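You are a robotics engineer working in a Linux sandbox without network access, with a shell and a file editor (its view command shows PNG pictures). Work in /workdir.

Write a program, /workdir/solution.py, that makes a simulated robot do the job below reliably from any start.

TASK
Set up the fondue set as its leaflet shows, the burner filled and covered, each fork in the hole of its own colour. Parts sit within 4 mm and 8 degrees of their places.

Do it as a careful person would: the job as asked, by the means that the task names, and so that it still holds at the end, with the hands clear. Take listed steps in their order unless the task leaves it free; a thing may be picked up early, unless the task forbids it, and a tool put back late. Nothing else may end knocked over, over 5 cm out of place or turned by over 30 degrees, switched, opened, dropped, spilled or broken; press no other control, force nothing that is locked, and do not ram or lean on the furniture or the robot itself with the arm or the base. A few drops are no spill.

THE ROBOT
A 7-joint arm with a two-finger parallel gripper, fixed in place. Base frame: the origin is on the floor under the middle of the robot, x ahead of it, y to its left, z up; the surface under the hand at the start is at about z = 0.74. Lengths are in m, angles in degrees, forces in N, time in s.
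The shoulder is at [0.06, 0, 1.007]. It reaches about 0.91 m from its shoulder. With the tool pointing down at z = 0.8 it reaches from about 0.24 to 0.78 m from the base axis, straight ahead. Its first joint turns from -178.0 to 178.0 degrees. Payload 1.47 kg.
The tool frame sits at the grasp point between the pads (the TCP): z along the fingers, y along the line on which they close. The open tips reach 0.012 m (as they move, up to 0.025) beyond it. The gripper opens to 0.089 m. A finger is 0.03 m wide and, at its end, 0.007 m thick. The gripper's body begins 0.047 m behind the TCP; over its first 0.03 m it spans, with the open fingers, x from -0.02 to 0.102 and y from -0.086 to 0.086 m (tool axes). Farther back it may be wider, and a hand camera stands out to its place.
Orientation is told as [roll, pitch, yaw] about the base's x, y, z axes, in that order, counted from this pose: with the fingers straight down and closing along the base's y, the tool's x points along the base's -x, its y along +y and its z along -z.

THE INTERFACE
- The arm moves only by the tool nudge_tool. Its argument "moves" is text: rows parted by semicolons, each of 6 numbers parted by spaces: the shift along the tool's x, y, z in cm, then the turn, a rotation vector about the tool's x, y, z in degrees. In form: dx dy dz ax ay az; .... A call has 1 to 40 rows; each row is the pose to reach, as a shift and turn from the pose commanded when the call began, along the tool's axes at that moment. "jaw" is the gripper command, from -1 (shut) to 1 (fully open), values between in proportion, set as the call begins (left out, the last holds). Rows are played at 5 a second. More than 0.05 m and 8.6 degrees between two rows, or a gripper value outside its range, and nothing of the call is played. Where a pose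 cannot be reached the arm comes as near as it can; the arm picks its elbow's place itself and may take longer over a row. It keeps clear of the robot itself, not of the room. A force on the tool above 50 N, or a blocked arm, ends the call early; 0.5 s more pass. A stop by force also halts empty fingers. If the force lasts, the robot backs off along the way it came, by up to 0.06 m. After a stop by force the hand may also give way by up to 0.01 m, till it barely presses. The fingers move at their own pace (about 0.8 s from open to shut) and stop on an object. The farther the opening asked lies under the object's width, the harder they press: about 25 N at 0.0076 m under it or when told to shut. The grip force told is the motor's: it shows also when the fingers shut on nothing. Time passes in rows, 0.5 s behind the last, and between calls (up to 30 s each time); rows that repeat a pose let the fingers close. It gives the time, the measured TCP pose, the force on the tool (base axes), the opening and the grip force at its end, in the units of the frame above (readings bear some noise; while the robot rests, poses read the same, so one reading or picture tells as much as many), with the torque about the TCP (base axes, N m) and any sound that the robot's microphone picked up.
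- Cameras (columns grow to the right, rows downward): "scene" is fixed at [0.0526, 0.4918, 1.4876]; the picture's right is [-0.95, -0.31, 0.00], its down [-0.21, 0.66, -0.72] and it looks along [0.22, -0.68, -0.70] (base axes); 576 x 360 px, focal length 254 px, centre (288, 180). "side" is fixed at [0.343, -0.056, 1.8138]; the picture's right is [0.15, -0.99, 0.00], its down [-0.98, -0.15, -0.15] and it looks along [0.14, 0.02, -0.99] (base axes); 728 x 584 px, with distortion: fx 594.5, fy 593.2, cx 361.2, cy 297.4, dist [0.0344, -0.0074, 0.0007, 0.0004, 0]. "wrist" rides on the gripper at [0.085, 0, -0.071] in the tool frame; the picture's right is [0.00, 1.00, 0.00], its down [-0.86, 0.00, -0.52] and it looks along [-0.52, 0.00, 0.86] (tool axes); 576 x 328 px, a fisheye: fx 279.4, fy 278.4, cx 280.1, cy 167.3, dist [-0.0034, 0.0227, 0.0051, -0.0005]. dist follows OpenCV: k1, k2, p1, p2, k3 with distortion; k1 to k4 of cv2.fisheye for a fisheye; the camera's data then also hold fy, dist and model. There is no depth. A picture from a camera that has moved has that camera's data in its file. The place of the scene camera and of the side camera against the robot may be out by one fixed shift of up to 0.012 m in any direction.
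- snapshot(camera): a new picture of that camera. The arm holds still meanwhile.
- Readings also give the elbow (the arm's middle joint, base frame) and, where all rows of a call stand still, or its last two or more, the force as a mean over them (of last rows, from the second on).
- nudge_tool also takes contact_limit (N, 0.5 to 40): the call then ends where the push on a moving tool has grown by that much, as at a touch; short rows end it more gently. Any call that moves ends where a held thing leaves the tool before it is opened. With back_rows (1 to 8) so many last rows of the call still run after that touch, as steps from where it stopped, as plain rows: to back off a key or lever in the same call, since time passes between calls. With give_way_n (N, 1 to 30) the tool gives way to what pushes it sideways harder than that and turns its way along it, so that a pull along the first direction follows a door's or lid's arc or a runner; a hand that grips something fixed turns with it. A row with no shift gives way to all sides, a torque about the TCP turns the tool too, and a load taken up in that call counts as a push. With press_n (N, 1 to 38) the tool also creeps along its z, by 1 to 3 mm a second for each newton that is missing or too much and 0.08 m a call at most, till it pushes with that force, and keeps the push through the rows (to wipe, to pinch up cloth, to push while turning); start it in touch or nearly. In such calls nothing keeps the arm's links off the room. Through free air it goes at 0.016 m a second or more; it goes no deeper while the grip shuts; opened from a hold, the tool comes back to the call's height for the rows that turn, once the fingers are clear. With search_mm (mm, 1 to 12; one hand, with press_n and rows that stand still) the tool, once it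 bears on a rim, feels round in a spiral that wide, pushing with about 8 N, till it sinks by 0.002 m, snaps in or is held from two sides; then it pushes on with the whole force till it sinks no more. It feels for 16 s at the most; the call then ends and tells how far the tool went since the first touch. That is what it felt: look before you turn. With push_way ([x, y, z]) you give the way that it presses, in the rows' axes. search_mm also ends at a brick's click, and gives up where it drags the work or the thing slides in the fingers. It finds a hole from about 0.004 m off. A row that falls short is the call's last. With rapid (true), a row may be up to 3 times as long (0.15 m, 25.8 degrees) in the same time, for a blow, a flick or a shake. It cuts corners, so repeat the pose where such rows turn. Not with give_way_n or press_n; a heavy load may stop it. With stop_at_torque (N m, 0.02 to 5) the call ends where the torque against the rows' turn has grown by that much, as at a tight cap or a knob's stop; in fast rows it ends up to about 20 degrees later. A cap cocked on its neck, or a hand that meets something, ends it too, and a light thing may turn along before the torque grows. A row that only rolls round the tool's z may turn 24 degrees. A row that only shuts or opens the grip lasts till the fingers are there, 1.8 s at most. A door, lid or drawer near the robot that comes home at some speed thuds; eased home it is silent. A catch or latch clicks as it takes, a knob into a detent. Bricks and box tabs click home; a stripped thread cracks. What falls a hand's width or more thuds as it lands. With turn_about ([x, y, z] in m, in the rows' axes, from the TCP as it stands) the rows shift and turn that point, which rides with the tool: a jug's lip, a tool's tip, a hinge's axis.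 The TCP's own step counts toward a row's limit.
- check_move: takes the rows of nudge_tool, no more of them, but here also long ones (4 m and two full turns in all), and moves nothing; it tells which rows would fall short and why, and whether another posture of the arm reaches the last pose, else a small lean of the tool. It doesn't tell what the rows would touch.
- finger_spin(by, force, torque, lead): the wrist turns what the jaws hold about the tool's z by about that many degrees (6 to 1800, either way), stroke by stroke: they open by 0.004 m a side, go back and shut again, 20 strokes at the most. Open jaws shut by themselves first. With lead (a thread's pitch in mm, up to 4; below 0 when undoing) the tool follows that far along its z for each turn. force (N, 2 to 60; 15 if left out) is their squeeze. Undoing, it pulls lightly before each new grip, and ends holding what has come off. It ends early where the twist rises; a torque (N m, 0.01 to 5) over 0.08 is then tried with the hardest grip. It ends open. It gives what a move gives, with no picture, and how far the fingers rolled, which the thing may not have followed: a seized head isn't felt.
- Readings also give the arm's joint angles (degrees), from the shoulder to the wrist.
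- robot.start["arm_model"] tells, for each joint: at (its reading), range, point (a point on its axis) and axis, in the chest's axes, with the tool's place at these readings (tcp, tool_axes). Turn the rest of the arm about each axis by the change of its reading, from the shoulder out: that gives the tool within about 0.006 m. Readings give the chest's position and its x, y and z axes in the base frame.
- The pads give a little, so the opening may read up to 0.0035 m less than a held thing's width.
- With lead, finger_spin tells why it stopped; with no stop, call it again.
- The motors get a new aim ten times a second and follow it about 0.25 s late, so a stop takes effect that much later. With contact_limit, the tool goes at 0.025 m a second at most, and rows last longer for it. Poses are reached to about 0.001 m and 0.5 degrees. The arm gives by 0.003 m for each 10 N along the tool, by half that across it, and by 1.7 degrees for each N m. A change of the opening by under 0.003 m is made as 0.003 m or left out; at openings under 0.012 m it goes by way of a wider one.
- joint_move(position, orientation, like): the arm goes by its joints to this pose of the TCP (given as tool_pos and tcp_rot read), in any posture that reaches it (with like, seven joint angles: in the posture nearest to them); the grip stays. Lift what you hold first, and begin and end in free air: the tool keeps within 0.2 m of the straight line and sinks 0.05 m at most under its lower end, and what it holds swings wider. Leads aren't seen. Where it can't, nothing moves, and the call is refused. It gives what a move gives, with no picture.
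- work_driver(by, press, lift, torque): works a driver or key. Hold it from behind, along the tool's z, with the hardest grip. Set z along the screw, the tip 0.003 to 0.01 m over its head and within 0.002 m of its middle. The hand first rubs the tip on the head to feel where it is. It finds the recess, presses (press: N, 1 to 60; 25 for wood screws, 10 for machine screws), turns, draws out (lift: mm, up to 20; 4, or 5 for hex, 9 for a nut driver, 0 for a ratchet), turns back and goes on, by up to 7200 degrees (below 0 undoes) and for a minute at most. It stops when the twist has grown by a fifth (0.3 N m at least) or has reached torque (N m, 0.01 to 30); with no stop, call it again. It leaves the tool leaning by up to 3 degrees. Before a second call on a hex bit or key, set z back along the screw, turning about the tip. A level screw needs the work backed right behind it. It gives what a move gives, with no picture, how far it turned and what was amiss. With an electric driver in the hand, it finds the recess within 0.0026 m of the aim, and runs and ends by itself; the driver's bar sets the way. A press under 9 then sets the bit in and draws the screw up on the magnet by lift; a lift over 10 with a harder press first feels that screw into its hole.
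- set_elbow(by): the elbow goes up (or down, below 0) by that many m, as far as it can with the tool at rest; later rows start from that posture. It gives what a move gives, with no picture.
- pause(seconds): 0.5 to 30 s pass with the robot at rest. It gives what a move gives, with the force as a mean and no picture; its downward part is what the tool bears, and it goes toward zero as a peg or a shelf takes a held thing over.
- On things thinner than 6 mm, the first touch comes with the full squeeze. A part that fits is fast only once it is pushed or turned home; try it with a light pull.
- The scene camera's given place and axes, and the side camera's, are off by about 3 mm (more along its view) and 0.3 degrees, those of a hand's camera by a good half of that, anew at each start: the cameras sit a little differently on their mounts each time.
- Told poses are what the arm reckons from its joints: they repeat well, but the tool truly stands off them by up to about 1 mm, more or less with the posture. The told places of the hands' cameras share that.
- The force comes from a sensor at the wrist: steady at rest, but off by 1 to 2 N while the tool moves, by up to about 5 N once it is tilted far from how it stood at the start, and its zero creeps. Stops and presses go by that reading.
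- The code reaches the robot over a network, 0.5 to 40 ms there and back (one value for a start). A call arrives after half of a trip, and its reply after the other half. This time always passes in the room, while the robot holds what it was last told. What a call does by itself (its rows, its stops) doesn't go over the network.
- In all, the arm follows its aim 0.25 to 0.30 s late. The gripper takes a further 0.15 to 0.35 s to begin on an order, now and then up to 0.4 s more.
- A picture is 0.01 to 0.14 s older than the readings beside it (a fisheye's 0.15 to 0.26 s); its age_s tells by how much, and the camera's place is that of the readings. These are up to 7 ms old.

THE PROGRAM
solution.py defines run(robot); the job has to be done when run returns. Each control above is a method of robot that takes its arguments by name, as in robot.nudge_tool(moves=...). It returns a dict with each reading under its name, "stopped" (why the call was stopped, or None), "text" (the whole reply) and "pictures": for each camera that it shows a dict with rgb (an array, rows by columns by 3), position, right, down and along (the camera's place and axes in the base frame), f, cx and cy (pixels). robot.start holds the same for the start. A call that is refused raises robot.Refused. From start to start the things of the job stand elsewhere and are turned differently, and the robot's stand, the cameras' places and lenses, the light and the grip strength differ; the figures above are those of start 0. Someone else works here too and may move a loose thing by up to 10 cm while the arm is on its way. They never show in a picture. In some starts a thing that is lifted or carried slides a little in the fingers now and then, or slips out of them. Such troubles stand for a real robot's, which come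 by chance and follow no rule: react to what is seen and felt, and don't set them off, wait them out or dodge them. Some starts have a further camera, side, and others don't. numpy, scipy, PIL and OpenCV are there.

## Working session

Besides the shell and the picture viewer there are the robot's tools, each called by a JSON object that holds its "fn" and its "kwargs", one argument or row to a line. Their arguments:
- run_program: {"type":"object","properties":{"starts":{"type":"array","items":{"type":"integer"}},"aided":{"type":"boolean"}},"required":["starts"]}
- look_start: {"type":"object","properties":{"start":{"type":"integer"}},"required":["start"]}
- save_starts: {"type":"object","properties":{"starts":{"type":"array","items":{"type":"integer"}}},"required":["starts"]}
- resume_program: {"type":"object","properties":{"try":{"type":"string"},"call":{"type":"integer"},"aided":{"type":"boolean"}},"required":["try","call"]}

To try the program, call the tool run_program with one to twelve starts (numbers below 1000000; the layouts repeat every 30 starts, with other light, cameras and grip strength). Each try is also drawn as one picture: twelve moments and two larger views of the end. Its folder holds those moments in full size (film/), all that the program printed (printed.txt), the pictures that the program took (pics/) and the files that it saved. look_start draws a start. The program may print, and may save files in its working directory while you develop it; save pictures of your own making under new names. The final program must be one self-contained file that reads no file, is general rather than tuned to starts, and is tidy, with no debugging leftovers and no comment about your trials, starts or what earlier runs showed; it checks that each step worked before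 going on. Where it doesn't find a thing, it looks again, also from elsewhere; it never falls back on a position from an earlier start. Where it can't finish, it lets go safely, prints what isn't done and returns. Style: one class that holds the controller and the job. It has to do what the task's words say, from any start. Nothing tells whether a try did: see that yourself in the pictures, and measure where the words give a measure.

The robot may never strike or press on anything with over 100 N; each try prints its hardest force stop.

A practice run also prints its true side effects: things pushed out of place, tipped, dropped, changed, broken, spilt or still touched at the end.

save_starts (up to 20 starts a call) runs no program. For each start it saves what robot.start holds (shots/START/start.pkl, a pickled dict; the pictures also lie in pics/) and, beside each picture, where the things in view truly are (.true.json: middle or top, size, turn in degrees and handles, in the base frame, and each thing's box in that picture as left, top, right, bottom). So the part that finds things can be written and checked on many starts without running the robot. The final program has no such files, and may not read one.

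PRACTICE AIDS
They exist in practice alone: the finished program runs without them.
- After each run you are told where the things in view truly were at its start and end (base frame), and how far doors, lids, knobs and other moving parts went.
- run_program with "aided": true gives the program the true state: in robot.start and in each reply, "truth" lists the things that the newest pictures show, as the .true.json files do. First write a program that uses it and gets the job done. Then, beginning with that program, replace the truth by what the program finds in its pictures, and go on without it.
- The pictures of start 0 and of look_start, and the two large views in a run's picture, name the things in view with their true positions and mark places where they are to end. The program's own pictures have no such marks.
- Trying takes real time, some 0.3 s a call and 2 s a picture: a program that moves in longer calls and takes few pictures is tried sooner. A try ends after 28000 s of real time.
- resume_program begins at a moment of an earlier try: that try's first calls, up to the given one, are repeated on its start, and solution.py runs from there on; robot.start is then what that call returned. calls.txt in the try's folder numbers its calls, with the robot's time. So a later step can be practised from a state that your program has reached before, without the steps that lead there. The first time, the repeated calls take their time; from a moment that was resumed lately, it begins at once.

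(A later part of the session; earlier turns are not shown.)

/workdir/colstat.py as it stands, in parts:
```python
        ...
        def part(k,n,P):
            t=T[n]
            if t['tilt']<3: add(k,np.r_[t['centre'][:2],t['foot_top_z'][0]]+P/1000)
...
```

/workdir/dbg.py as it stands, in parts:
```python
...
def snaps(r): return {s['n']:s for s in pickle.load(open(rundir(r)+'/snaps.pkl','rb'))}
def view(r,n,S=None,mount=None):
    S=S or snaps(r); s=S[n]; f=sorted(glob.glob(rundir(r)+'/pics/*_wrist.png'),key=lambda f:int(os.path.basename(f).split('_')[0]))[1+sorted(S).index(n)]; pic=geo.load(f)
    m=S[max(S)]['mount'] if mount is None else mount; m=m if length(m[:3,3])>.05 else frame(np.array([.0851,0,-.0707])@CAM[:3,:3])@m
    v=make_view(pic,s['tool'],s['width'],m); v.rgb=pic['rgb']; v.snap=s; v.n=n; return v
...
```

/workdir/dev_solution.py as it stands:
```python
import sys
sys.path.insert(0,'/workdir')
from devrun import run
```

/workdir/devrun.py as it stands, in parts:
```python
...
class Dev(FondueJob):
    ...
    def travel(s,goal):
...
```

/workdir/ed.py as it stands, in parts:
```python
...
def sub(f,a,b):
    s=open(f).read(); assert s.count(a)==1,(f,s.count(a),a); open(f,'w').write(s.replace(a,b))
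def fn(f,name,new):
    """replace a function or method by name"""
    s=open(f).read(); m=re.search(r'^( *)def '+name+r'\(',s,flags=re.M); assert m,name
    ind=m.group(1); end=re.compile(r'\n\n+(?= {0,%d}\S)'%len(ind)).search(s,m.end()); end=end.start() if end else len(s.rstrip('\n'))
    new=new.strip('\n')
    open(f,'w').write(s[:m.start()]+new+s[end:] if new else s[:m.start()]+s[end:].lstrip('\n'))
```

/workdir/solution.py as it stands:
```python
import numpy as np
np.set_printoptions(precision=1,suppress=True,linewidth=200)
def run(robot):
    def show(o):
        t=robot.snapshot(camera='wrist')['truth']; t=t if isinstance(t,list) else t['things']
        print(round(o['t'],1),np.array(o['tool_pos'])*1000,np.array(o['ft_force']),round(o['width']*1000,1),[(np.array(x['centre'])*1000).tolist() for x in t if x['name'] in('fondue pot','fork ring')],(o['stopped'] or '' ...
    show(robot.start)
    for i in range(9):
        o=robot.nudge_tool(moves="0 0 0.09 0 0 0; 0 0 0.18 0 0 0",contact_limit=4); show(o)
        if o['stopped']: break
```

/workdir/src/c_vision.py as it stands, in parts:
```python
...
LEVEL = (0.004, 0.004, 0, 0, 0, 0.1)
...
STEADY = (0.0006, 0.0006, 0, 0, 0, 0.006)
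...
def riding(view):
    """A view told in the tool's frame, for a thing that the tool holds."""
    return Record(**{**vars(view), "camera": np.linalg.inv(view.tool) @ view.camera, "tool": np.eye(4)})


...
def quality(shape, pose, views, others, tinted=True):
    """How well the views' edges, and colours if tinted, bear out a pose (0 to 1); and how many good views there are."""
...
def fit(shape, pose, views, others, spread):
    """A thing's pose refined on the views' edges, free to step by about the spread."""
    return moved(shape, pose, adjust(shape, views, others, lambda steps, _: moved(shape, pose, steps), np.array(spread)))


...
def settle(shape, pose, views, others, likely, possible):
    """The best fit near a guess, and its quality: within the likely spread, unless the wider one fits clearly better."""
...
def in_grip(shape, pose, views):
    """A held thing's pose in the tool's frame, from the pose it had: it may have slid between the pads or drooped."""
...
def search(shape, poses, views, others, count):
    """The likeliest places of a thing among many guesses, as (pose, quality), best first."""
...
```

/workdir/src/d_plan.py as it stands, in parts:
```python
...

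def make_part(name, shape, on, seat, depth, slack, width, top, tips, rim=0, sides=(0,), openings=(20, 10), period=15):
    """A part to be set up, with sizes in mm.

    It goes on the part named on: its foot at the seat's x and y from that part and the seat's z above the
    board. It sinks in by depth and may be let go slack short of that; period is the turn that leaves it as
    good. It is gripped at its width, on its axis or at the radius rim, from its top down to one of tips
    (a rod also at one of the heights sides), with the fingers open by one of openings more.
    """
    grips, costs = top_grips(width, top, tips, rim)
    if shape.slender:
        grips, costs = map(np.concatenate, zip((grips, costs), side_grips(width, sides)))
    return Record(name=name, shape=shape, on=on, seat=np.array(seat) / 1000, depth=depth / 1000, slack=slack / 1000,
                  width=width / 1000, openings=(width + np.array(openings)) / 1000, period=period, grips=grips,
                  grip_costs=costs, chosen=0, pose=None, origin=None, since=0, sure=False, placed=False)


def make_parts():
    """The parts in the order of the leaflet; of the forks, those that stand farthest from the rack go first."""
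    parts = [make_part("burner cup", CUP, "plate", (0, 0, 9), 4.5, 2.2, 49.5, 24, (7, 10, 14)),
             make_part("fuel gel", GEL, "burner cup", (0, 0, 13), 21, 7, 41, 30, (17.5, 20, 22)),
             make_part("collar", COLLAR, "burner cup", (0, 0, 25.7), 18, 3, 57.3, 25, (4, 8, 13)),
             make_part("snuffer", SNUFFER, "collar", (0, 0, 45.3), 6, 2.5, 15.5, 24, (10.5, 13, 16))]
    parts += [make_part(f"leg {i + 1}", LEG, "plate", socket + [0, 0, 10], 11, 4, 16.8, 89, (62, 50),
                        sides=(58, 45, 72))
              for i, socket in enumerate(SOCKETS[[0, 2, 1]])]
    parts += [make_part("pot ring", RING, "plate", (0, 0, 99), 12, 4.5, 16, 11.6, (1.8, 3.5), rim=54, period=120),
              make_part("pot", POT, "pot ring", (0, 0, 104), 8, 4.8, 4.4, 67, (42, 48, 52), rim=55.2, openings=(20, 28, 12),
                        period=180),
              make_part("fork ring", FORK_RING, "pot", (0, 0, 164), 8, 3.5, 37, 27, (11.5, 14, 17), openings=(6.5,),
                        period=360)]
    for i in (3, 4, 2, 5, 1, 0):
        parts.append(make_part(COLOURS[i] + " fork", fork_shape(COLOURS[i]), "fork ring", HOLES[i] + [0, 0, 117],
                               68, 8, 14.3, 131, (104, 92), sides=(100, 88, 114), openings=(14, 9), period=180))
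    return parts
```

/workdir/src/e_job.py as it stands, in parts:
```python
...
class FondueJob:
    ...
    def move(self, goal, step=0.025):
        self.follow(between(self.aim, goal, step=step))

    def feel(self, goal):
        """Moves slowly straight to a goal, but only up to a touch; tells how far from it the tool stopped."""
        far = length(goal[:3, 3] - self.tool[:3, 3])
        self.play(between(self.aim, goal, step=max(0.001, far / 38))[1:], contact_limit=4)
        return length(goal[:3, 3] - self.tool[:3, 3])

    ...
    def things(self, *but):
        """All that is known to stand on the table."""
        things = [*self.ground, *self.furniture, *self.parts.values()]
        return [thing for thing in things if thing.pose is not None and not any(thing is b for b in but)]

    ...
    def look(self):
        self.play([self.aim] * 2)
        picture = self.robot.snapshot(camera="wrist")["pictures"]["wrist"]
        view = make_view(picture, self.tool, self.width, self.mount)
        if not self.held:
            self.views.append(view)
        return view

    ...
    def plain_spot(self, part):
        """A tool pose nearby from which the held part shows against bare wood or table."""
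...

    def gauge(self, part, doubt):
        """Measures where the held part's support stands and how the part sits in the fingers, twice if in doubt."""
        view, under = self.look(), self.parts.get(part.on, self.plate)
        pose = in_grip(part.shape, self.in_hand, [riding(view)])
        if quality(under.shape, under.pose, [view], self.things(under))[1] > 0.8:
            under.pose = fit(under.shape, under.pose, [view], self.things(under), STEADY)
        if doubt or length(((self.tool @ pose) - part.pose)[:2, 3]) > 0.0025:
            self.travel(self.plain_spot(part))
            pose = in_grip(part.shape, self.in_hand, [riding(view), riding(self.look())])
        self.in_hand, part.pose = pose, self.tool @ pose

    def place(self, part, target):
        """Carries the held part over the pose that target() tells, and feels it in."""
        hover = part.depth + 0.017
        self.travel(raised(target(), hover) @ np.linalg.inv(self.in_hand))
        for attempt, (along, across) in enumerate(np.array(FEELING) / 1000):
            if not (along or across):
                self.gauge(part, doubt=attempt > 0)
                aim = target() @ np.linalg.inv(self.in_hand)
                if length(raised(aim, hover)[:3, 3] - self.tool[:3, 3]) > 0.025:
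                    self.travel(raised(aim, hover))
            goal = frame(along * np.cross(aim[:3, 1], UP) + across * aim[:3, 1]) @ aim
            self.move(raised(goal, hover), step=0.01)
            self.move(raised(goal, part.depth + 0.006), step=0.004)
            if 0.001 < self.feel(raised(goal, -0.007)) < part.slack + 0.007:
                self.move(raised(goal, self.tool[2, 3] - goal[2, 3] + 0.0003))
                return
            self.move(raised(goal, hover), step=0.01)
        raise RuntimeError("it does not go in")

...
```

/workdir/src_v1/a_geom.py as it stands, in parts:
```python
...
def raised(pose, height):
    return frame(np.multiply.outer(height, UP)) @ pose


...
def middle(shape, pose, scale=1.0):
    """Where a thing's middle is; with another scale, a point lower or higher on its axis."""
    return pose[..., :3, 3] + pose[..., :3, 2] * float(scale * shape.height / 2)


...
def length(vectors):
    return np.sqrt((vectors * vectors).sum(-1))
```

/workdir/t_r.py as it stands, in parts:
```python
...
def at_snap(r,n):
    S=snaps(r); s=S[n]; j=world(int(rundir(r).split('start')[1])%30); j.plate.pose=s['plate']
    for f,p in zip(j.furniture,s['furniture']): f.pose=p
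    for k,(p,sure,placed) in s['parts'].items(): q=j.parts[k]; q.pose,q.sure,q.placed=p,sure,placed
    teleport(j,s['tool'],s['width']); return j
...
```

```bash
cd /workdir && for f in runs/*/events.txt; do n=$(grep -c "" $f); s=$(grep -B1 -m1 -E "slipped" $f | head -1 | cut -c1-110); p=$(grep -m1 "slipped" $f/../printed.txt 2>/dev/null); echo "$(dirname $f | cut -d/ -f2) $n $(grep -h slipped $(dirname $f)/printed.txt | head -2 | tr '\n' '|' | cut -c1-60) $s"; done | awk '{ if (NF>2) print; else c++ } END {print c, "without"}' | cut -c1-220
```

```text
018_start2 409 leg 3: it slipped out of the fingers|    #225 t373 nudge 9  [509.9 240.1 889.5] [   0.1    0.2 -162. ] w0.0 F [-0.3  0.2 -0.2] J3 28 J7 16 stopped i
018_start25 787 collar: it slipped out of the fingers|collar: it slipped out    #94 t174 nudge 11  [ 742.1 -416.2  848.5] [  -0.1   42.1 -164.9] w22.0 F [0.2 0.  0.1] J3 19 J7 -73 stopped
019_start22 481 collar: it slipped out of the fingers|collar: it slipped out    #90 t164 nudge 5  [700.3 -63.  811.2] [  0.1   0.1 -90.1] w3.6 F [ 0.3 -0.3 -0.4] J3 21 J7 -86 stopped in r
020_start22 937 snuffer: it slipped out of the fingers|    #116 t203 nudge 14  [ 571.3 -249.3  828.6] [  0.2   0.3 156.3] w0.0 F [-0.1 -0.1 -0.2] J3 -3 J7 -3 stopped 
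022_start11 485 fork ring: it slipped out of the fingers|    #275 t464 nudge 11  [646.5  78.8 975.2] [   0.1    0.1 -179.8] w0.0 F [ 0.2 -0.6 -0.6] J3 10 J7 10 stopped 
022_start7 752 pot ring: it slipped out of the fingers|    #217 t372 nudge 10  [574.6  29.3 909.3] [  -0.2    0.1 -164.8] w0.0 F [0.  0.5 0.3] J3 13 J7 -10 stopped in
17 without
```

```bash
cd /workdir && cat t_r.py dbg.py t_l.py ed.py; grep -n -A60 "place fork ring" runs/022_start8/events.txt | grep -E "snap|gauge|feel|check|!!" | head -30 | cut -c1-200
```

```text
from dbg import *
from t_plan import world,teleport
def at_snap(r,n):
    S=snaps(r); s=S[n]; j=world(int(rundir(r).split('start')[1])%30); j.plate.pose=s['plate']
    for f,p in zip(j.furniture,s['furniture']): f.pose=p
    for k,(p,sure,placed) in s['parts'].items(): q=j.parts[k]; q.pose,q.sure,q.placed=p,sure,placed
    teleport(j,s['tool'],s['width']); return j
if __name__=='__main__':
    j=at_snap('020_start13',660); print(j.joints); j.joints[6]=66
    p=j.parts['red fork']; g,o=j.choose_grip(p); goal=raised(p.pose@g,.11); j.width=o
    print(posture(j.arm,goal))
    twist = bearing(goal) - bearing(j.tool) - posture(j.arm, goal)[0][6] + j.joints[6]; print(twist)
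    for e in (1,2,.5):
        P=between(j.aim,goal,.025,twist,e); J,f=posture(j.arm,P,j.things(),easy=False); print(np.c_[J,f].round(0)[::2] if e==1 else f*1)
from lib import *
MAP={'burner cup':'burner cup','fuel gel':'fuel gel insert','collar':'brass burner collar','snuffer':'snuffer','pot ring':'iron pot ring','pot':'fondue pot','fork ring':'fork ring'}
def tname(n): return MAP.get(n) or ('iron leg' if n.startswith('leg') else n.replace(' fork',' fondue fork'))
PARTS={p.name:p for p in make_parts()}
def rundir(r): return sorted(glob.glob(f'/workdir/runs/{r}*'))[0]
def snaps(r): return {s['n']:s for s in pickle.load(open(rundir(r)+'/snaps.pkl','rb'))}
def view(r,n,S=None,mount=None):
    S=S or snaps(r); s=S[n]; f=sorted(glob.glob(rundir(r)+'/pics/*_wrist.png'),key=lambda f:int(os.path.basename(f).split('_')[0]))[1+sorted(S).index(n)]; pic=geo.load(f)
    m=S[max(S)]['mount'] if mount is None else mount; m=m if length(m[:3,3])>.05 else frame(np.array([.0851,0,-.0707])@CAM[:3,:3])@m
    v=make_view(pic,s['tool'],s['width'],m); v.rgb=pic['rgb']; v.snap=s; v.n=n; return v
def things(s,but=()):
    T=[Record(shape=PLATE,pose=s['plate'],name='plate')]+[Record(shape=sh,pose=p,name='f') for sh,p in zip((LEAFLET,RACK,HOLDER),s['furniture'])]
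    return T+[Record(shape=PARTS[n].shape,pose=p[0],name=n) for n,p in s['parts'].items() if p[0] is not None and n not in but]
if __name__=='__main__':
    r=sys.argv[1]; S=snaps(r); ims=[]; k=float(os.environ.get('K',1.3))
    for n in map(int,sys.argv[2:]):
        v=view(r,n,S); T=things(v.snap)
        im=overlay(v,[(t.shape,t.pose) for t in T if t.name!='f'] if not os.environ.get('RAW') else [],k=k); cv2.putText(im,str(n),(5,20),0,0.7,(0,255,255),2); ims.append(im)
    sheet(ims,int(os.environ.get('C',2)))
from t_r import *
r,name=sys.argv[1:3]; N=list(map(int,sys.argv[3:])); S=snaps(r); j=at_snap(r,N[0]); p=j.parts[name]; p.origin=p.pose
for n in N:
    j.views.append(view(r,n,S)); t0=time.time(); pose=p.pose
    F=search(p.shape,j.guesses(p,.14),j.views,j.things(p),5)
    T=[t for t in S[n]['truth'] if t['name']==tname(name)]
    print(n,[(round(m,2),(middle(p.shape,q)*1000).round(),round(lean(q))) for q,m in F[:3]],T and T[0]['centre'],'%.1fs'%(time.time()-t0))
import re
A,B,C,D,E=['/workdir/src/'+f for f in ('a_geom.py','b_shapes.py','c_vision.py','d_plan.py','e_job.py')]
def sub(f,a,b):
    s=open(f).read(); assert s.count(a)==1,(f,s.count(a),a); open(f,'w').write(s.replace(a,b))
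def fn(f,name,new):
    """replace a function or method by name"""
    s=open(f).read(); m=re.search(r'^( *)def '+name+r'\(',s,flags=re.M); assert m,name
    ind=m.group(1); end=re.compile(r'\n\n+(?= {0,%d}\S)'%len(ind)).search(s,m.end()); end=end.start() if end else len(s.rstrip('\n'))
    new=new.strip('\n')
    open(f,'w').write(s[:m.start()]+new+s[end:] if new else s[:m.start()]+s[end:].lstrip('\n'))
449-   #273 snap
450- gauge fork ring [548.6 110.1 952.3] l0 h0 ERR [-0.4  0.1  0.3] tilt 0 yaw -90 in hand [-1.   0.4 37.2] e0.66 [-1.   0.4  1.8]0 q0.66 0.3s
454- feel  left 7.8  0.0s
464-   #282 snap
467-   #285 snap
468- check !! it does not sit in its place [0.76, 'e0.81', 0.76, 'e0.81']
476-   #290 snap
481-   #293 snap
485-   #296 snap
489- feel  left 7.2  0.0s
490- pick !! the fingers met something []
498-   #303 snap
503-   #306 snap
507-   #309 snap
511- feel  left 1.9  0.0s
520-   #318 snap
521- gauge fork ring [549.5 108.9 952.8] l0 h-0 ERR [-0.5 -0.1  0.8] tilt 1 yaw -90 in hand [ 0.2  0.4 37.3] e0.67 [0.2 0.4 1.9]0 q0.67 0.3s
525- feel  left 13.8  0.0s
528-   #324 snap
532-   #328 snap
533- gauge fork ring [478.6 229.8 968.8] l1 h0 ERR [-0.4 -0.2 -0.2] tilt 0 yaw -90 in hand [ 0.2  0.4 37.5] e0.68 [0.  0.  0.3]0 q0.68 e0.70 [0.  0.  0.3]0 q0.70 0.9s
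539- feel  left 14.2  0.0s
544- feel  left 13.3  0.0s
549- feel  left 14.2  0.0s
554- feel  left 13.0  0.0s
559- feel  left 14.4  0.0s
564- feel  left 7.3  0.0s
574-   #359 snap
577-   #362 snap
578- check !! it does not sit in its place [0.75, 'e0.79', 0.75, 'e0.80']
```

```bash
cd /workdir && export OMP_NUM_THREADS=1 && cat > t_u.py <<'E'
from t_r import *
r='022_start8'; S=snaps(r)
for n in (273,282,285,318,324,328,359):
    j=at_snap(r,n); v=view(r,n,S); u=j.parts['pot']; o=j.things(u)
    T=[t for t in S[n]['truth'] if t['name']=='fondue pot']
    q=quality(u.shape,u.pose,[v],o); a=fit(u.shape,u.pose,[v],o,STEADY); b=settle(u.shape,u.pose,[v],o,STEADY,LEVEL); c=fit(u.shape,u.pose,[v],o,LEVEL)
    print(n,np.round(q,2),middle(POT,u.pose)*1000,middle(POT,a)*1000,middle(POT,b[0])*1000,round(b[1],2),middle(POT,c)*1000,T and T[0]['centre'])
E
python t_u.py
```

```text
273 [0.56 1.23] [550.4507 109.7134 889.6721] [550.5744 109.4924 889.6721] [550.5744 109.4924 889.6721] 0.59 [550.6598 109.5203 889.6721] [0.55, 0.11, 0.889]
282 [0.28 0.44] [550.5744 109.4924 889.6721] [550.4944 109.635  889.6721] [548.8903 109.7256 889.6721] 0.54 [548.9336 109.6997 889.6721] [0.547, 0.11, 0.89]
285 [0.16 0.37] [550.5744 109.4924 889.6721] [550.0117 110.0526 889.6721] [547.4627 110.2671 889.6721] 0.33 [551.0605 110.3086 889.6721] [0.547, 0.11, 0.89]
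318 [0.07 1.24] [550.5744 109.4924 889.6721] [550.0976 109.8012 889.6721] [546.9273 109.986  889.6721] 0.36 [549.7012 109.7652 889.6721] [0.547, 0.11, 0.89]
324 [0.12 1.07] [550.0976 109.8012 889.6721] [549.9248 110.104  889.6721] [547.2589 110.6227 889.6721] 0.32 [548.066  109.8144 889.6721] [0.547, 0.11, 0.889]
328 [0.03 0.9 ] [549.9248 110.104  889.6721] [550.1389 110.1128 889.6721] [550.1389 110.1128 889.6721] 0.19 [549.1504 109.9908 889.6721] [0.547, 0.11, 0.889]
359 [0.08 0.68] [549.9248 110.104  889.6721] [550.4223 110.2458 889.6721] [550.4223 110.2458 889.6721] 0.06 [551.067  107.4006 889.6721] [0.553, 0.108, 0.89]
```

```bash
cd /workdir && cat > e1.py <<'E'
from ed import *
sub(D,'''def make_part(name, shape, on, seat, depth, slack, width, top, tips, rim=0, sides=(0,), openings=(20, 10), period=15):''',
'''def make_part(name, shape, on, seat, depth, slack, width, top, tips, rim=0, sides=(0,), openings=(20, 10), period=15,
              lowest=-7):''')
sub(D,'''    board. It sinks in by depth and may be let go slack short of that; period is the turn that leaves it as
    good. It is gripped''','''    board. It sinks in by depth and may be let go slack short of that; the hand feels for the seat down to
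    lowest above it. Period is the turn that leaves it as good. It is gripped''')
sub(D,'''slack=slack / 1000,
                  width''','''slack=slack / 1000,
                  lowest=lowest / 1000, width''')
sub(D,'''8, 3.5, 37, 27, (11.5, 14, 17), openings=(6.5,),
                        period=360)]''','''8, 3.8, 37, 27, (13.5, 16, 18), openings=(6.5,),
                        period=360, lowest=2)]''')
fn(E,'gauge','''
    def gauge(self, part, doubt):
        """Measures where the held part's support stands and how the part sits in the fingers, twice if in doubt."""
        view, under = self.look(), self.parts.get(part.on, self.plate)
        pose, others = in_grip(part.shape, self.in_hand, [riding(view)]), self.things(under)
        if quality(under.shape, under.pose, [view], others)[1] > 0.8:
            under.pose = fit(under.shape, under.pose, [view], others, STEADY)
            if under is not self.plate and quality(under.shape, under.pose, [view], others, tinted=False)[0] < 0.3:
                under.pose = settle(under.shape, under.pose, [view], others, STEADY, LEVEL)[0]
        if doubt or length(((self.tool @ pose) - part.pose)[:2, 3]) > 0.0025:
            self.travel(self.plain_spot(part))
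            pose = in_grip(part.shape, self.in_hand, [riding(view), riding(self.look())])
        self.in_hand, part.pose = pose, self.tool @ pose
''')
sub(E,'''            if 0.001 < self.feel(raised(goal, -0.007)) < part.slack + 0.007:
                self.move(raised(goal, self.tool[2, 3] - goal[2, 3] + 0.0003))
                return
''','''            self.feel(raised(goal, part.lowest))
            short = self.tool[2, 3] - goal[2, 3]
            if -0.006 < short < part.slack:
                self.move(raised(goal, short + 0.0003))
                return
''')
E
python e1.py && cp dev_solution.py solution.py && echo '{}' > cfg.json && sed -n '/def make_part(/,/^def make_parts/p' src/d_plan.py
```

```text
def make_part(name, shape, on, seat, depth, slack, width, top, tips, rim=0, sides=(0,), openings=(20, 10), period=15,
              lowest=-7):
    """A part to be set up, with sizes in mm.

    It goes on the part named on: its foot at the seat's x and y from that part and the seat's z above the
    board. It sinks in by depth and may be let go slack short of that; the hand feels for the seat down to
    lowest above it. Period is the turn that leaves it as good. It is gripped at its width, on its axis or at the radius rim, from its top down to one of tips
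    (a rod also at one of the heights sides), with the fingers open by one of openings more.
    """
    grips, costs = top_grips(width, top, tips, rim)
    if shape.slender:
        grips, costs = map(np.concatenate, zip((grips, costs), side_grips(width, sides)))
    return Record(name=name, shape=shape, on=on, seat=np.array(seat) / 1000, depth=depth / 1000, slack=slack / 1000,
                  lowest=lowest / 1000, width=width / 1000, openings=(width + np.array(openings)) / 1000, period=period, grips=grips,
                  grip_costs=costs, chosen=0, pose=None, origin=None, since=0, sure=False, placed=False)


def make_parts():
```

{"fn": "run_program", "kwargs": {
  "starts": [8,12,14],
  "aided": true
}}

```text
start 8: the program ran to its end; ended at 769 s after 450 calls; force stops 0; side effects: none; picture: runs/024_start8/film.png
truly, at the start (base frame, m): burner cup middle [0.655, -0.204, 0.764], turned -38.0 degrees; fuel gel insert middle [0.462, -0.053, 0.767], turned -61.0 degrees; brass burner collar middle [0.58, -0.04, 0.764], turned -90.0 degrees; snuffer middle [0.763, -0.209, 0.764], turned -39.0 degrees; iron leg middle [0.48, 0.375, 0.805], turned -90.0 degrees; iron leg middle [0.48, 0.325, 0.805], turned -90.0 degrees; iron leg middle [0.48, 0.275, 0.805], turned -90.0 degrees; iron pot ring middle [0.59, 0.31, 0.758], turned -90.0 degrees; fondue pot middle [0.595, 0.486, 0.783], turned -179.0 degrees; fork ring middle [0.704, 0.22, 0.765], turned -90.0 degrees; red fondue fork middle [0.73, -0.07, 0.821], turned -90.0 degrees; yellow fondue fork middle [0.68, -0.115, 0.821], turned -90.0 degrees; green fondue fork middle [0.68, -0.025, 0.821], turned -90.0 degrees; blue fondue fork middle [0.73, -0.115, 0.821], turned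 -90.0 degrees; white fondue fork middle [0.68, -0.07, 0.821], turned -90.0 degrees; purple fondue fork middle [0.73, -0.025, 0.821], turned -90.0 degrees
truly, at the end (base frame, m): burner cup middle [0.55, 0.11, 0.773], turned -22.0 degrees; fuel gel insert middle [0.549, 0.11, 0.78], turned -47.0 degrees; brass burner collar middle [0.549, 0.109, 0.79], turned -120.0 degrees; snuffer middle [0.549, 0.11, 0.809], turned -9.0 degrees; iron leg middle [0.515, 0.171, 0.812], turned -120.0 degrees; iron leg middle [0.514, 0.049, 0.812], turned -135.0 degrees; iron leg middle [0.62, 0.109, 0.812], turned -120.0 degrees; iron pot ring middle [0.56, 0.11, 0.857], turned -90.0 degrees; fondue pot middle [0.55, 0.109, 0.889], turned 90.0 degrees; fork ring middle [0.55, 0.109, 0.929], turned -90.0 degrees; red fondue fork middle [0.55, 0.07, 0.934], turned -90.0 degrees; yellow fondue fork middle [0.584, 0.09, 0.934], turned -90.0 degrees; green fondue fork middle [0.584, 0.128, 0.934], turned -91.0 degrees; blue fondue fork middle [0.55, 0.148, 0.934], turned -90.0 degrees; white fondue fork middle [0.517, 0.128, 0.934], turned -90.0 degrees; purple fondue fork middle [0.516, 0.089, 0.934], turned -90.0 degrees
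The fondue set is set up.
worst 1.9 
calls 448 pics 81 t 768.9 cpu 106

start 12: the program ran to its end; ended at 772 s after 457 calls; force stops 0; side effects: none; picture: runs/024_start12/film.png
truly, at the start (base frame, m): burner cup middle [0.617, -0.267, 0.764], turned -74.0 degrees; fuel gel insert middle [0.751, 0.014, 0.767], turned 9.0 degrees; brass burner collar middle [0.543, -0.171, 0.764], turned -111.0 degrees; snuffer middle [0.63, -0.185, 0.764], turned 169.0 degrees; iron leg middle [0.48, 0.325, 0.805], turned -90.0 degrees; iron leg middle [0.48, 0.275, 0.805], turned -90.0 degrees; iron leg middle [0.48, 0.225, 0.805], turned -90.0 degrees; iron pot ring middle [0.59, 0.26, 0.758], turned -90.0 degrees; fondue pot middle [0.702, 0.338, 0.785], turned -90.0 degrees; fork ring middle [0.704, 0.17, 0.765], turned -90.0 degrees; red fondue fork middle [0.73, -0.12, 0.821], turned -90.0 degrees; yellow fondue fork middle [0.68, -0.165, 0.821], turned -90.0 degrees; green fondue fork middle [0.68, -0.075, 0.821], turned -90.0 degrees; blue fondue fork middle [0.73, -0.165, 0.821], turned -90.0 degrees; white fondue fork middle [0.68, -0.12, 0.821], turned -90.0 degrees; purple fondue fork middle [0.73, -0.075, 0.821], turned -90.0 degrees
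truly, at the end (base frame, m): burner cup middle [0.55, 0.059, 0.773], turned -44.0 degrees; fuel gel insert middle [0.549, 0.059, 0.78], turned -6.0 degrees; brass burner collar middle [0.55, 0.059, 0.79], turned -95.0 degrees; snuffer middle [0.55, 0.06, 0.809], turned -128.0 degrees; iron leg middle [0.515, 0.12, 0.812], turned -119.0 degrees; iron leg middle [0.515, -0.001, 0.812], turned -136.0 degrees; iron leg middle [0.62, 0.059, 0.812], turned -122.0 degrees; iron pot ring middle [0.559, 0.058, 0.857], turned -90.0 degrees; fondue pot middle [0.55, 0.059, 0.889], turned -91.0 degrees; fork ring middle [0.551, 0.06, 0.929], turned -89.0 degrees; red fondue fork middle [0.551, 0.021, 0.934], turned -90.0 degrees; yellow fondue fork middle [0.585, 0.041, 0.934], turned -106.0 degrees; green fondue fork middle [0.585, 0.08, 0.934], turned -89.0 degrees; blue fondue fork middle [0.55, 0.098, 0.934], turned -90.0 degrees; white fondue fork middle [0.517, 0.079, 0.934], turned -90.0 degrees; purple fondue fork middle [0.518, 0.039, 0.934], turned -90.0 degrees
pot: it slipped out of the fingers
The fondue set is set up.
worst 2.4 
calls 455 pics 79 t 772.0 cpu 106

start 14: the program ran to its end; ended at 778 s after 457 calls; force stops 0; side effects: none; picture: runs/024_start14/film.png
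truly, at the start (base frame, m): burner cup middle [0.573, -0.147, 0.764], turned -100.0 degrees; fuel gel insert middle [0.523, -0.284, 0.767], turned 63.0 degrees; brass burner collar middle [0.694, 0.0, 0.764], turned 94.0 degrees; snuffer middle [0.662, -0.319, 0.764], turned -47.0 degrees; iron leg middle [0.48, 0.275, 0.805], turned -90.0 degrees; iron leg middle [0.48, 0.225, 0.805], turned -90.0 degrees; iron leg middle [0.48, 0.175, 0.805], turned -90.0 degrees; iron pot ring middle [0.59, 0.21, 0.758], turned -90.0 degrees; fondue pot middle [0.775, 0.329, 0.784], turned -72.0 degrees; fork ring middle [0.704, 0.12, 0.765], turned -90.0 degrees; red fondue fork middle [0.73, -0.17, 0.821], turned -90.0 degrees; yellow fondue fork middle [0.68, -0.215, 0.821], turned -90.0 degrees; green fondue fork middle [0.68, -0.125, 0.821], turned -90.0 degrees; blue fondue fork middle [0.73, -0.215, 0.821], turned -90.0 degrees; white fondue fork middle [0.68, -0.17, 0.821], turned -90.0 degrees; purple fondue fork middle [0.73, -0.125, 0.821], turned -90.0 degrees
truly, at the end (base frame, m): burner cup middle [0.549, 0.01, 0.773], turned -85.0 degrees; fuel gel insert middle [0.549, 0.01, 0.78], turned 94.0 degrees; brass burner collar middle [0.549, 0.01, 0.79], turned 109.0 degrees; snuffer middle [0.549, 0.01, 0.809], turned -17.0 degrees; iron leg middle [0.515, 0.071, 0.812], turned -120.0 degrees; iron leg middle [0.515, -0.05, 0.812], turned -135.0 degrees; iron leg middle [0.62, 0.01, 0.812], turned -120.0 degrees; iron pot ring middle [0.56, 0.01, 0.857], turned -90.0 degrees; fondue pot middle [0.551, 0.01, 0.889], turned -88.0 degrees; fork ring middle [0.55, 0.01, 0.929], turned -90.0 degrees; red fondue fork middle [0.551, -0.028, 0.934], turned -90.0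 degrees; yellow fondue fork middle [0.584, -0.01, 0.934], turned -90.0 degrees; green fondue fork middle [0.584, 0.03, 0.934], turned -90.0 degrees; blue fondue fork middle [0.55, 0.049, 0.934], turned -89.0 degrees; white fondue fork middle [0.516, 0.03, 0.934], turned -90.0 degrees; purple fondue fork middle [0.516, -0.01, 0.934], turned -89.0 degrees
pot: there is no clear way
The fondue set is set up.
worst 1.6 
calls 455 pics 80 t 777.6 cpu 109
```

```bash
cd /workdir && grep -A42 "^set_up pot \.\.\." runs/024_start14/events.txt | cut -c1-170; echo; grep -A28 "^set_up pot \.\.\." runs/024_start12/events.txt | tail -14 | cut -c1-190; grep -A22 "^set_up yellow" runs/024_start12/events.txt | grep -E "jaw|choose" | cut -c1-170
```

```text
set_up pot ...
pick pot ...
 choose_grip pot [773.6 329.8 783.3] l14 h17 ERR [-1.4  0.8 -0.7] tilt 16 yaw -72 pitch 30 open 24  1.3s
 pick !! there is no clear way []
recover pot ...
   #234 t390 nudge 3 {'jaw': -0.416} [563.4 -40.4 953.3] [  -1.6    1.7 -165. ] w26.0 F [-0.1  0.1  0.1] J3 4 J7 -21 
   #235 t392 nudge 6  [ 562.6  -40.2 1003.2] [  -1.6    1.7 -165. ] w26.0 F [-0.1  0.2 -0.1] J3 4 J7 -21 
 recover pot [773.6 329.8 783.3] l14 h17 ERR [-1.4  0.8 -0.7] tilt 16 yaw -72   0.0s
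pick pot ...
   #236 t396 nudge 16  [730.  301.7 967.3] [ -8.4  18.2 178.5] w26.0 F [0.6 0.3 0.3] J3 8 J7 28 
   #237 t397 nudge 2  [729.7 302.1 966.8] [ -8.7  18.1 178.7] w26.0 F [ 1.1  0.2 -0.2] J3 8 J7 27 
   #238 snap
 find pot [773.6 329.2 784.4] l18 h18 ERR [-1.4  0.2  0.4] tilt 16 yaw -72 True 0.57 0.6 0.6 1.1s
 choose_grip pot [773.6 329.2 784.4] l18 h18 ERR [-1.4  0.2  0.4] tilt 16 yaw -72 pitch 42 open 24  1.2s
   #239 t404 nudge 12  [557.6 238.7 950.1] [  3.6  -6.1 118.5] w26.0 F [-0.7 -0.1  0.3] J3 -1 J7 82 
   #240 t406 nudge 12  [746.4 349.5 934.5] [ 17.  -29.8  53. ] w26.0 F [-1.1 -1.8  0.1] J3 -0 J7 133 
   #241 t407 nudge 2  [746.6 349.3 934.8] [ 16.9 -29.9  53.1] w26.0 F [-1.2 -1.9  0.6] J3 -0 J7 132 
   #242 snap
 look_around pot [774.3 329.8 783.4] l16 h16 ERR [-0.7  0.8 -0.6] tilt 16 yaw -72  e0.46 e0.51 0.56 0.3s
   #243 t410 nudge 7  [746.7 349.6 873.4] [ 16.6 -32.3  51.1] w26.5 F [-1.  -1.7  0.5] J3 1 J7 125 
   #244 t411 nudge 2  [746.6 349.5 873.3] [ 16.6 -32.3  51.1] w26.0 F [-0.8 -1.9  0.3] J3 1 J7 125 
   #245 snap
 look_around pot [773.9 329.4 783.6] l16 h17 ERR [-1.1  0.4 -0.4] tilt 16 yaw -72  e0.55 e0.56 0.55 0.4s
   #246 t412 nudge 1  [745.6 348.5 873.9] [ 16.8 -33.3  52. ] w26.0 F [-1.  -2.   0.1] J3 2 J7 123 
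   #247 t420 nudge 38 {'contact_limit': 4} [735.  353.5 827.6] [ 16.9 -33.4  52. ] w26.0 F [-0.9 -1.8  0.7] J3 4 J7 119 
 feel  left 0.3  0.0s
   #248 t422 nudge 3 {'jaw': -1.0} [735.8 352.3 827.3] [ 16.6 -33.3  52. ] w8.0 F [ 0.8 -3.9  0.5] J3 3 J7 119 
   #249 t424 nudge 3  [735.7 353.7 844.7] [ 16.7 -33.4  52.1] w7.5 F [-0.8 -1.7 -6.4] J3 3 J7 120 
 pick pot [774.9 329.4 800.8] l16 h17 ERR [-0.1  0.4 16.8] tilt 16 yaw -72   4.7s
place pot ...
   #250 t426 nudge 2  [735.1 354.  867.7] [ 16.7 -33.3  52. ] w7.5 F [-1.  -2.  -6.5] J3 3 J7 122 
   #251 t429 nudge 16  [509.6  48.6 945.4] [  0.7 -42.   44.7] w8.0 F [ 0.4 -1.1 -7.1] J3 -3 J7 84 
   #252 t431 nudge 2  [510.4  47.  945.5] [  0.1 -42.2  45.1] w8.0 F [ 0.8 -1.3 -7.2] J3 -3 J7 83 
   #253 snap
   #254 t433 nudge 1  [510.8  48.7 957.2] [  0.1 -42.1  45.1] w8.5 F [ 0.5 -1.3 -6.9] J3 -3 J7 86 
   #255 t434 nudge 3  [464.1   8.8 960.4] [  0.2 -42.1  45. ] w8.5 F [ 0.6 -1.1 -7.2] J3 -7 J7 85 
   #256 t436 nudge 2  [464.    9.2 960.9] [  0.1 -42.1  45.1] w8.5 F [ 0.8 -1.  -7.1] J3 -7 J7 85 
   #257 snap
 gauge pot [505.7 -23.5 924.3] l5 h2 ERR [-1.3 -2.5  2.3] tilt 9 yaw -85 in hand [ 40.4 -51.2  58. ] e0.19 [-2.1  4.   8.3]5 q0.69 e0.46 e0.21 [-2.3  4.   8.5]5 q0.44 0.8
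   #258 t438 nudge 3  [510.9  49.  949. ] [ -2.9 -37.5  45.4] w8.5 F [ 0.8 -1.2 -7. ] J3 2 J7 93 
   #259 t439 nudge 1  [510.4  47.3 948.9] [ -3.3 -37.2  45.3] w8.5 F [ 0.7 -0.8 -7. ] J3 2 J7 94 
   #260 t440 nudge 3  [510.   48.1 938. ] [ -3.4 -37.1  45.3] w8.0 F [-0.4  0.2 -5.2] J3 2 J7 91 
   #261 t442 nudge 21 {'contact_limit': 4} [509.9  47.9 935.4] [ -3.3 -37.1  45.3] w7.5 F [ 0.3  0.2 -5.6] J3 2 J7 91 stopped in row 6: the force on the tool changed by a

   #239 t401 nudge 3  [674.2 289.2 834.2] [  0.4   0.  150.4] w5.7 F [-0.4  0.1 -6.6] J3 10 J7 59 
 pick pot [701.4 337.  801.3] l0 h0 ERR [-0.6 -1.  16.3] tilt 0 yaw -90   2.2s
place pot ...
   #240 t403 nudge 2  [674.8 289.3 858. ] [  0.   -0.3 150.4] w7.2 F [-0.7 -0.6 -7.3] J3 10 J7 58 
   #241 t407 nudge 14  [523.5  11.9 949.5] [ -0.1   0.1 150. ] w5.3 F [ 0.7  0.2 -1.3] J3 6 J7 31 
   #242 t408 nudge 2  [523.4  12.1 949.1] [ -0.2   0.  150. ] w5.3 F [-0.6 -0.3  1. ] J3 6 J7 31 
   #243 snap
   #244 t410 nudge 8  [612.5 168.1 962.6] [ -0.3   0.  150. ] w0.0 F [-0.7 -0.4  0. ] J3 12 J7 50 stopped in row 8: the held thing left the tool; the commanded pose is now the measured one
 gauge !! it slipped out of the fingers ['e0.22', '[-1.1  3.8 15.9]2 q0.58', 'e0.11', 0.17]
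 place !! it slipped out of the fingers ['e0.22', '[-1.1  3.8 15.9]2 q0.58', 'e0.11', 0.17]
recover pot ...
   #245 t413 nudge 3 {'jaw': -0.631} [611.4 167.9 961.5] [ -0.3   0.  150. ] w16.0 F [-0.8 -0.3  0. ] J3 12 J7 50 
   #246 t414 nudge 6  [ 611.6  167.6 1011.9] [ -0.3   0.  150. ] w16.0 F [-0.8 -0.3 -0.2] J3 12 J7 50 
 recover pot [640.2 216.1 930.4] l0 h-0 ERR [ 90.2 155.1  32.4] tilt 1 yaw -91   0.0s
 choose_grip yellow fork [ 679.7 -164.9  820.4] l0 h0 ERR [-0.3  0.1 -0.6] tilt 0 yaw -90 pitch 0 open 28  0.5s
   #400 t680 nudge 3 {'jaw': -0.364} [ 515.4   41.3 1089.2] [  0.2   9.9 120.4] w28.1 F [-0.8 -0.5  0. ] J3 -1 J7 71 
   #409 t698 nudge 3 {'jaw': -1.0} [ 679.9 -163.1  883.8] [ -0.1   0.  120.1] w14.4 F [-0.9 -0.4  0.1] J3 -10 J7 41 
```

```bash
cd /workdir && grep -A70 "^set_up pot \.\.\." runs/024_start12/events.txt | tail -42 | cut -c1-170; python dbg.py 024_start12 243
```

```text
pick pot ...
   #247 t416 nudge 6  [ 624.8  204.5 1119.2] [ -3.3   9.3 180. ] w16.0 F [-1.4 -0.5 -0.9] J3 17 J7 23 
   #248 t417 nudge 2  [ 625.3  204.4 1120.3] [ -3.4   9.3 179.9] w16.0 F [-1.1 -0.1  0. ] J3 17 J7 23 
   #249 snap
 find pot [598.5 166.2 794.7] l7 h30 ERR [0.5 1.2 3.7] tilt 8 yaw -60 True 0.52 0.52 0.0 0.0 0.01 1.9s
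 choose_grip pot [598.5 166.2 794.7] l7 h30 ERR [0.5 1.2 3.7] tilt 8 yaw -60 pitch 0 open 24  2.0s
   #250 t423 nudge 3 {'jaw': -0.452} [ 625.3  204.4 1120.4] [ -3.4   9.3 179.9] w23.9 F [-1.1 -0.2 -0.1] J3 17 J7 23 
   #251 t425 nudge 11  [548.7 199.6 928.6] [   3.1   -6.2 -119.8] w23.9 F [-0.3 -0.1  0.5] J3 23 J7 -28 
   #252 t426 nudge 2  [548.7 199.1 928.5] [   3.1   -6.1 -119.9] w23.9 F [-0.9 -0.1  0. ] J3 23 J7 -28 
   #253 snap
 look_around pot [598.1 166.5 792.6] l7 h30 ERR [0.1 1.5 1.6] tilt 8 yaw -60  e0.47 e0.63 0.49 e0.48 0.3s
   #254 t429 nudge 7  [549.2 199.8 865.9] [   3.    -6.2 -120.9] w23.9 F [-0.6 -0.5  0.3] J3 21 J7 -24 
   #255 t430 nudge 2  [549.2 199.7 866.3] [   3.    -6.2 -120.9] w23.9 F [-0.7 -0.5  0.3] J3 21 J7 -24 
   #256 snap
 look_around pot [597.7 166.1 792.5] l7 h29 ERR [-0.3  1.1  1.5] tilt 8 yaw -60  e0.59 e0.63 0.45 e0.39 0.4s
   #257 t431 nudge 1  [549.1 199.7 866.4] [   2.4   -6.6 -121.5] w23.9 F [-0.9 -0.3  0. ] J3 21 J7 -24 
   #258 t439 nudge 39 {'contact_limit': 4} [551.4 199.1 821.7] [   2.4   -6.6 -121.5] w23.9 F [-0.8 -0.4  0.2] J3 20 J7 -22 
 feel  left 0.7  0.0s
   #259 t441 nudge 3 {'jaw': -1.0} [551.7 199.5 822.7] [   2.5   -6.9 -121.6] w5.3 F [-0.9  0.   0.5] J3 20 J7 -22 
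   #260 t442 nudge 3  [551.8 199.5 837.9] [   2.1   -6.7 -121.5] w5.7 F [-0.7 -0.4 -6.8] J3 20 J7 -23 
 pick pot [598.  167.  807.6] l7 h29 ERR [-0.   2.  16.6] tilt 8 yaw -60   4.9s
place pot ...
   #261 t444 nudge 7  [551.1 199.8 934.1] [   2.4   -7.2 -121.6] w5.7 F [-1.1 -0.1 -7.4] J3 22 J7 -27 
   #262 t447 nudge 7  [512.   96.  947.1] [   0.     0.  -149.9] w5.7 F [-0.4  0.4 -6.9] J3 15 J7 -18 
   #263 t448 nudge 2  [511.9  95.7 947.2] [   0.1    0.1 -149.9] w5.7 F [-1.  -0.2 -6.8] J3 15 J7 -18 
   #264 snap
 gauge pot [538.8  48.3 913.1] l1 h1 ERR [0.8 1.3 1.1] tilt 1 yaw -90 in hand [-0.8 53.5 67.9] e0.74 [-0.8 -1.7  1.6]2 q0.74 e0.07 0.55 0.4s
   #265 t449 nudge 2  [515.5 105.7 947.4] [   1.5    0.5 -150.5] w5.7 F [-0.8 -0.1 -6.9] J3 16 J7 -15 
   #266 t450 nudge 3  [515.  105.5 936.4] [   1.7    0.1 -150.5] w5.7 F [-0.7  0.1 -7. ] J3 16 J7 -14 
   #267 t454 nudge 21 {'contact_limit': 4} [515.1 106.4 926. ] [   1.7    0.2 -150.5] w5.7 F [-0.5  0.  -4.9] J3 16 J7 -14 stopped in row 15: the force on the tool change
 feel  left 10.6  0.0s
   #268 t454 nudge 1  [515.  105.4 925.9] [   1.7    0.2 -150.5] w5.7 F [-0.6  0.1 -5.6] J3 16 J7 -14 
 place pot [541.9  56.9 893.4] l0 h0 ERR [  3.9   9.9 -18.6] tilt 1 yaw -90   0.5s
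   #269 t457 nudge 9  [523.5 107.7 925.6] [   1.6    0.3 -150.5] w5.7 F [-1.  -0.3 -6.6] J3 16 J7 -14 
 centre pot [550.4  59.3 893. ] l0 h0 ERR [ 12.4  12.3 -19. ] tilt 1 yaw -90   0.0s
let_go  ...
   #270 t458 nudge 3 {'jaw': -0.631} [523.5 107.2 926.3] [   1.4    0.4 -150.4] w16.0 F [-1.  -0.2  0.1] J3 16 J7 -14 
   #271 t460 nudge 6  [523.3 107.1 967.1] [   1.4    0.4 -150.5] w16.0 F [-0.8 -0.2  0. ] J3 16 J7 -15 
 let_go    0.0s
   #272 t461 nudge 3  [ 522.7  107.2 1016.5] [   1.4    0.4 -150.5] w16.0 F [-1.4 -0.3  0. ] J3 16 J7 -16 
   #273 t462 nudge 2  [ 523.   107.3 1016.4] [   1.4    0.4 -150.5] w16.0 F [-1.2  0.   0. ] J3 16 J7 -16 
   #274 snap
```

View /workdir/v/m.png

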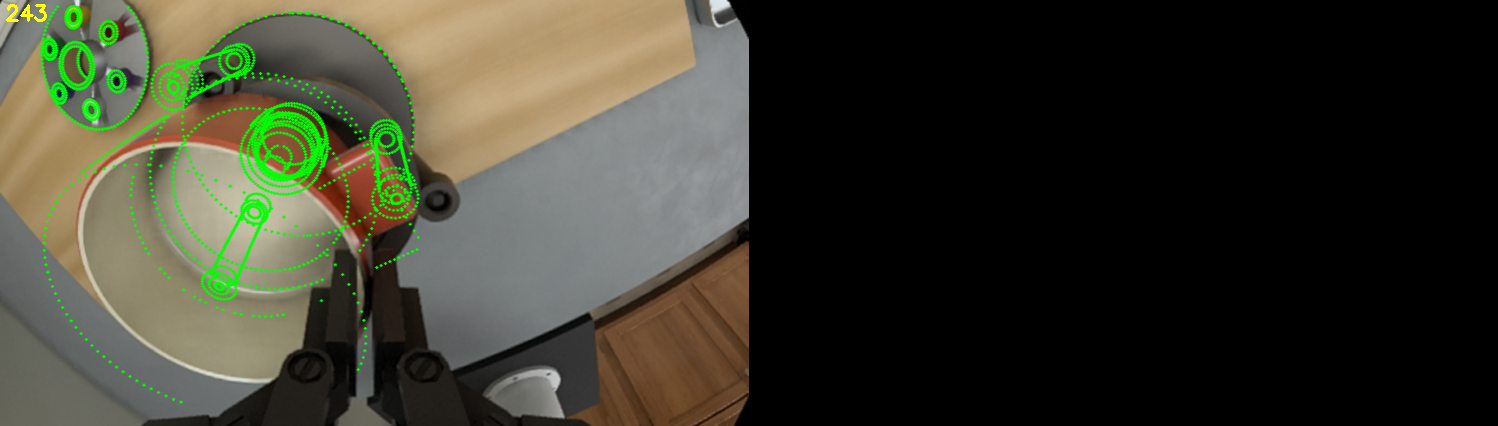

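```bash
cd /workdir && cat > t_yaw.py <<'E'
import glob,re,collections,sys
R=collections.defaultdict(list)
for f in sorted(glob.glob('runs/*/events.txt')):
    run=f.split('/')[1]
    if int(run[:3])<18: continue
    cur=None
    for l in open(f):
        m=re.match(r'pick (.* fork) \.\.\.',l)
        if m: cur=m.group(1); g=None; ys=[]
        if cur and "'jaw': -1.0" in l:
            v=re.findall(r'\[([^\]]*)\]',l); g=(round(float(v[1].split()[2])),re.search(r' w([\d.]+)',l).group(1))
        m=re.match(r' (gauge|check) (.* fork) .* yaw (-?\d+)',l)
        if m and cur==m.group(2) and g:
            ys.append(int(m.group(3)))
            if m.group(1)=='check': R[g[0]%30].append((g[1],ys[0],ys[-1])); cur=None
for k,v in sorted(R.items()): print(k,len(v),collections.Counter(x[0] for x in v),[x for x in v if abs(x[2]+90)>3])
E
python t_yaw.py; grep -A24 "^set_up yellow" runs/024_start12/events.txt | tail -14| cut -c1-150;  grep -A40 "^set_up yellow" runs/024_start12/events.txt | tail -16| cut -c1-150
```

```text
0 53 Counter({'14.5': 22, '14.4': 17, '14.3': 14}) [('14.5', -75, -75), ('14.5', -72, -73), ('14.3', -77, -77), ('14.3', -75, -75), ('14.4', -106, -106)]
15 16 Counter({'14.1': 8, '14.0': 5, '13.9': 3}) []
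29 1 Counter({'13.9': 1}) [('13.9', -157, -157)]
 look_around yellow fork [ 679.7 -162.5  820.4] l0 h0 ERR [-0.3  2.5 -0.6] tilt 0 yaw -90  e0.07 e0.82 0.69 e0.66 0.3s
   #407 t688 nudge 1  [ 679.4 -162.4  923. ] [ -0.1   0.  120.1] w28.1 F [-0.9 -0.9 -0.1] J3 -10 J7 42 
   #408 t696 nudge 38 {'contact_limit': 4} [ 679.9 -163.   883.8] [ -0.1   0.  120.1] w28.1 F [-0.7 -0.6 -0.2] J3 -10 J7 41 
 feel  left 0.5  0.0s
   #409 t698 nudge 3 {'jaw': -1.0} [ 679.9 -163.1  883.8] [ -0.1   0.  120.1] w14.4 F [-0.9 -0.4  0.1] J3 -10 J7 41 
   #410 t699 nudge 3  [ 679.4 -162.3  899.8] [ -0.1   0.1 120.1] w14.4 F [-0.8 -0.9 -0.3] J3 -10 J7 42 
 pick yellow fork [ 679.6 -162.3  836.5] l0 h0 ERR [-0.4  2.7 15.5] tilt 0 yaw -90   1.1s
place yellow fork ...
   #411 t700 nudge 5  [ 679.4 -162.6  971.7] [  0.    0.  120.1] w14.4 F [-1.  -0.3 -0.7] J3 -10 J7 42 
   #412 t703 nudge 12  [ 585.1   40.9 1095. ] [ -0.1   0.1 120.1] w14.1 F [-0.6 -0.7 -0.2] J3 -6 J7 64 
   #413 t704 nudge 1  [ 585.2   40.7 1082.4] [ -0.1   0.1 120.1] w14.1 F [-1.  -0.5 -0.2] J3 -6 J7 64 
   #414 t705 nudge 2  [ 585.2   40.6 1082.4] [ -0.1   0.  120.1] w14.1 F [-0.7 -0.6 -0.3] J3 -6 J7 64 
   #415 snap
   #416 t706 nudge 2  [ 585.3   40.8 1106.1] [ -0.1   0.  120.1] w14.1 F [-0.8 -0.6 -0.4] J3 -6 J7 64 
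   #417 t708 nudge 5  [ 635.4  127.9 1097.7] [  0.    0.  119.6] w14.1 F [-1.1 -0.4 -0.5] J3 -3 J7 72 
   #418 t709 nudge 2  [ 635.2  127.6 1097.4] [  0.    0.  119.6] w14.1 F [-0.8 -0.7 -0.4] J3 -3 J7 72 
   #419 snap
 gauge yellow fork [ 634.8  126.1 1033.4] l2 h-0 ERR [-1.2  0.1 -1.6] tilt 0 yaw -106 in hand [  3.1   1.6 129.4] e0.44 [3.  1.6 1. ]2 q0.62 e0.66 e0.
   #420 t711 nudge 5  [ 585.5   40.2 1107.9] [ -0.3  -1.7 119.8] w14.1 F [-0.9 -0.4  0.1] J3 -5 J7 63 
   #421 t712 nudge 2  [ 585.1   39.7 1084.1] [ -0.3  -1.8 119.8] w14.1 F [-1.1 -0.8  0.1] J3 -5 J7 63 
   #422 t712 nudge 1  [ 585.2   39.6 1083.7] [ -0.3  -1.8 119.8] w14.1 F [-1.  -1.  -0.4] J3 -5 J7 63 
   #423 t714 nudge 3  [ 585.3   40.2 1072.7] [ -0.3  -1.8 119.8] w14.1 F [-0.8 -0.8 -0.1] J3 -5 J7 63 
   #424 t722 nudge 38 {'contact_limit': 4} [585.6  40.1 997. ] [ -0.2  -1.8 119.8] w14.1 F [-1.2 -0.9  0.3] J3 -5 J7 62 stopped in row 38: the force o
 feel  left 5.6  0.0s
   #425 t722 nudge 1  [585.4  41.1 997. ] [ -0.7  -1.6 119.8] w14.1 F [-1.  -1.1 -0.1] J3 -5 J7 63 
 place yellow fork [584.8  41.5 933. ] l0 h0 ERR [ -51.2  -84.5 -102. ] tilt 0 yaw -106   1.0s
 centre yellow fork [584.8  41.5 933. ] l0 h0 ERR [ -51.2  -84.5 -102. ] tilt 0 yaw -106   0.0s
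let_go  ...
   #426 t724 nudge 3 {'jaw': -0.476} [585.4  41.  997. ] [ -0.7  -1.6 119.8] w23.2 F [-0.8 -0.8 -0.2] J3 -5 J7 63 
   #427 t726 nudge 6  [ 585.9   40.9 1038.5] [ -0.7  -1.6 119.8] w23.2 F [-0.7 -0.7 -0.2] J3 -5 J7 63 
```

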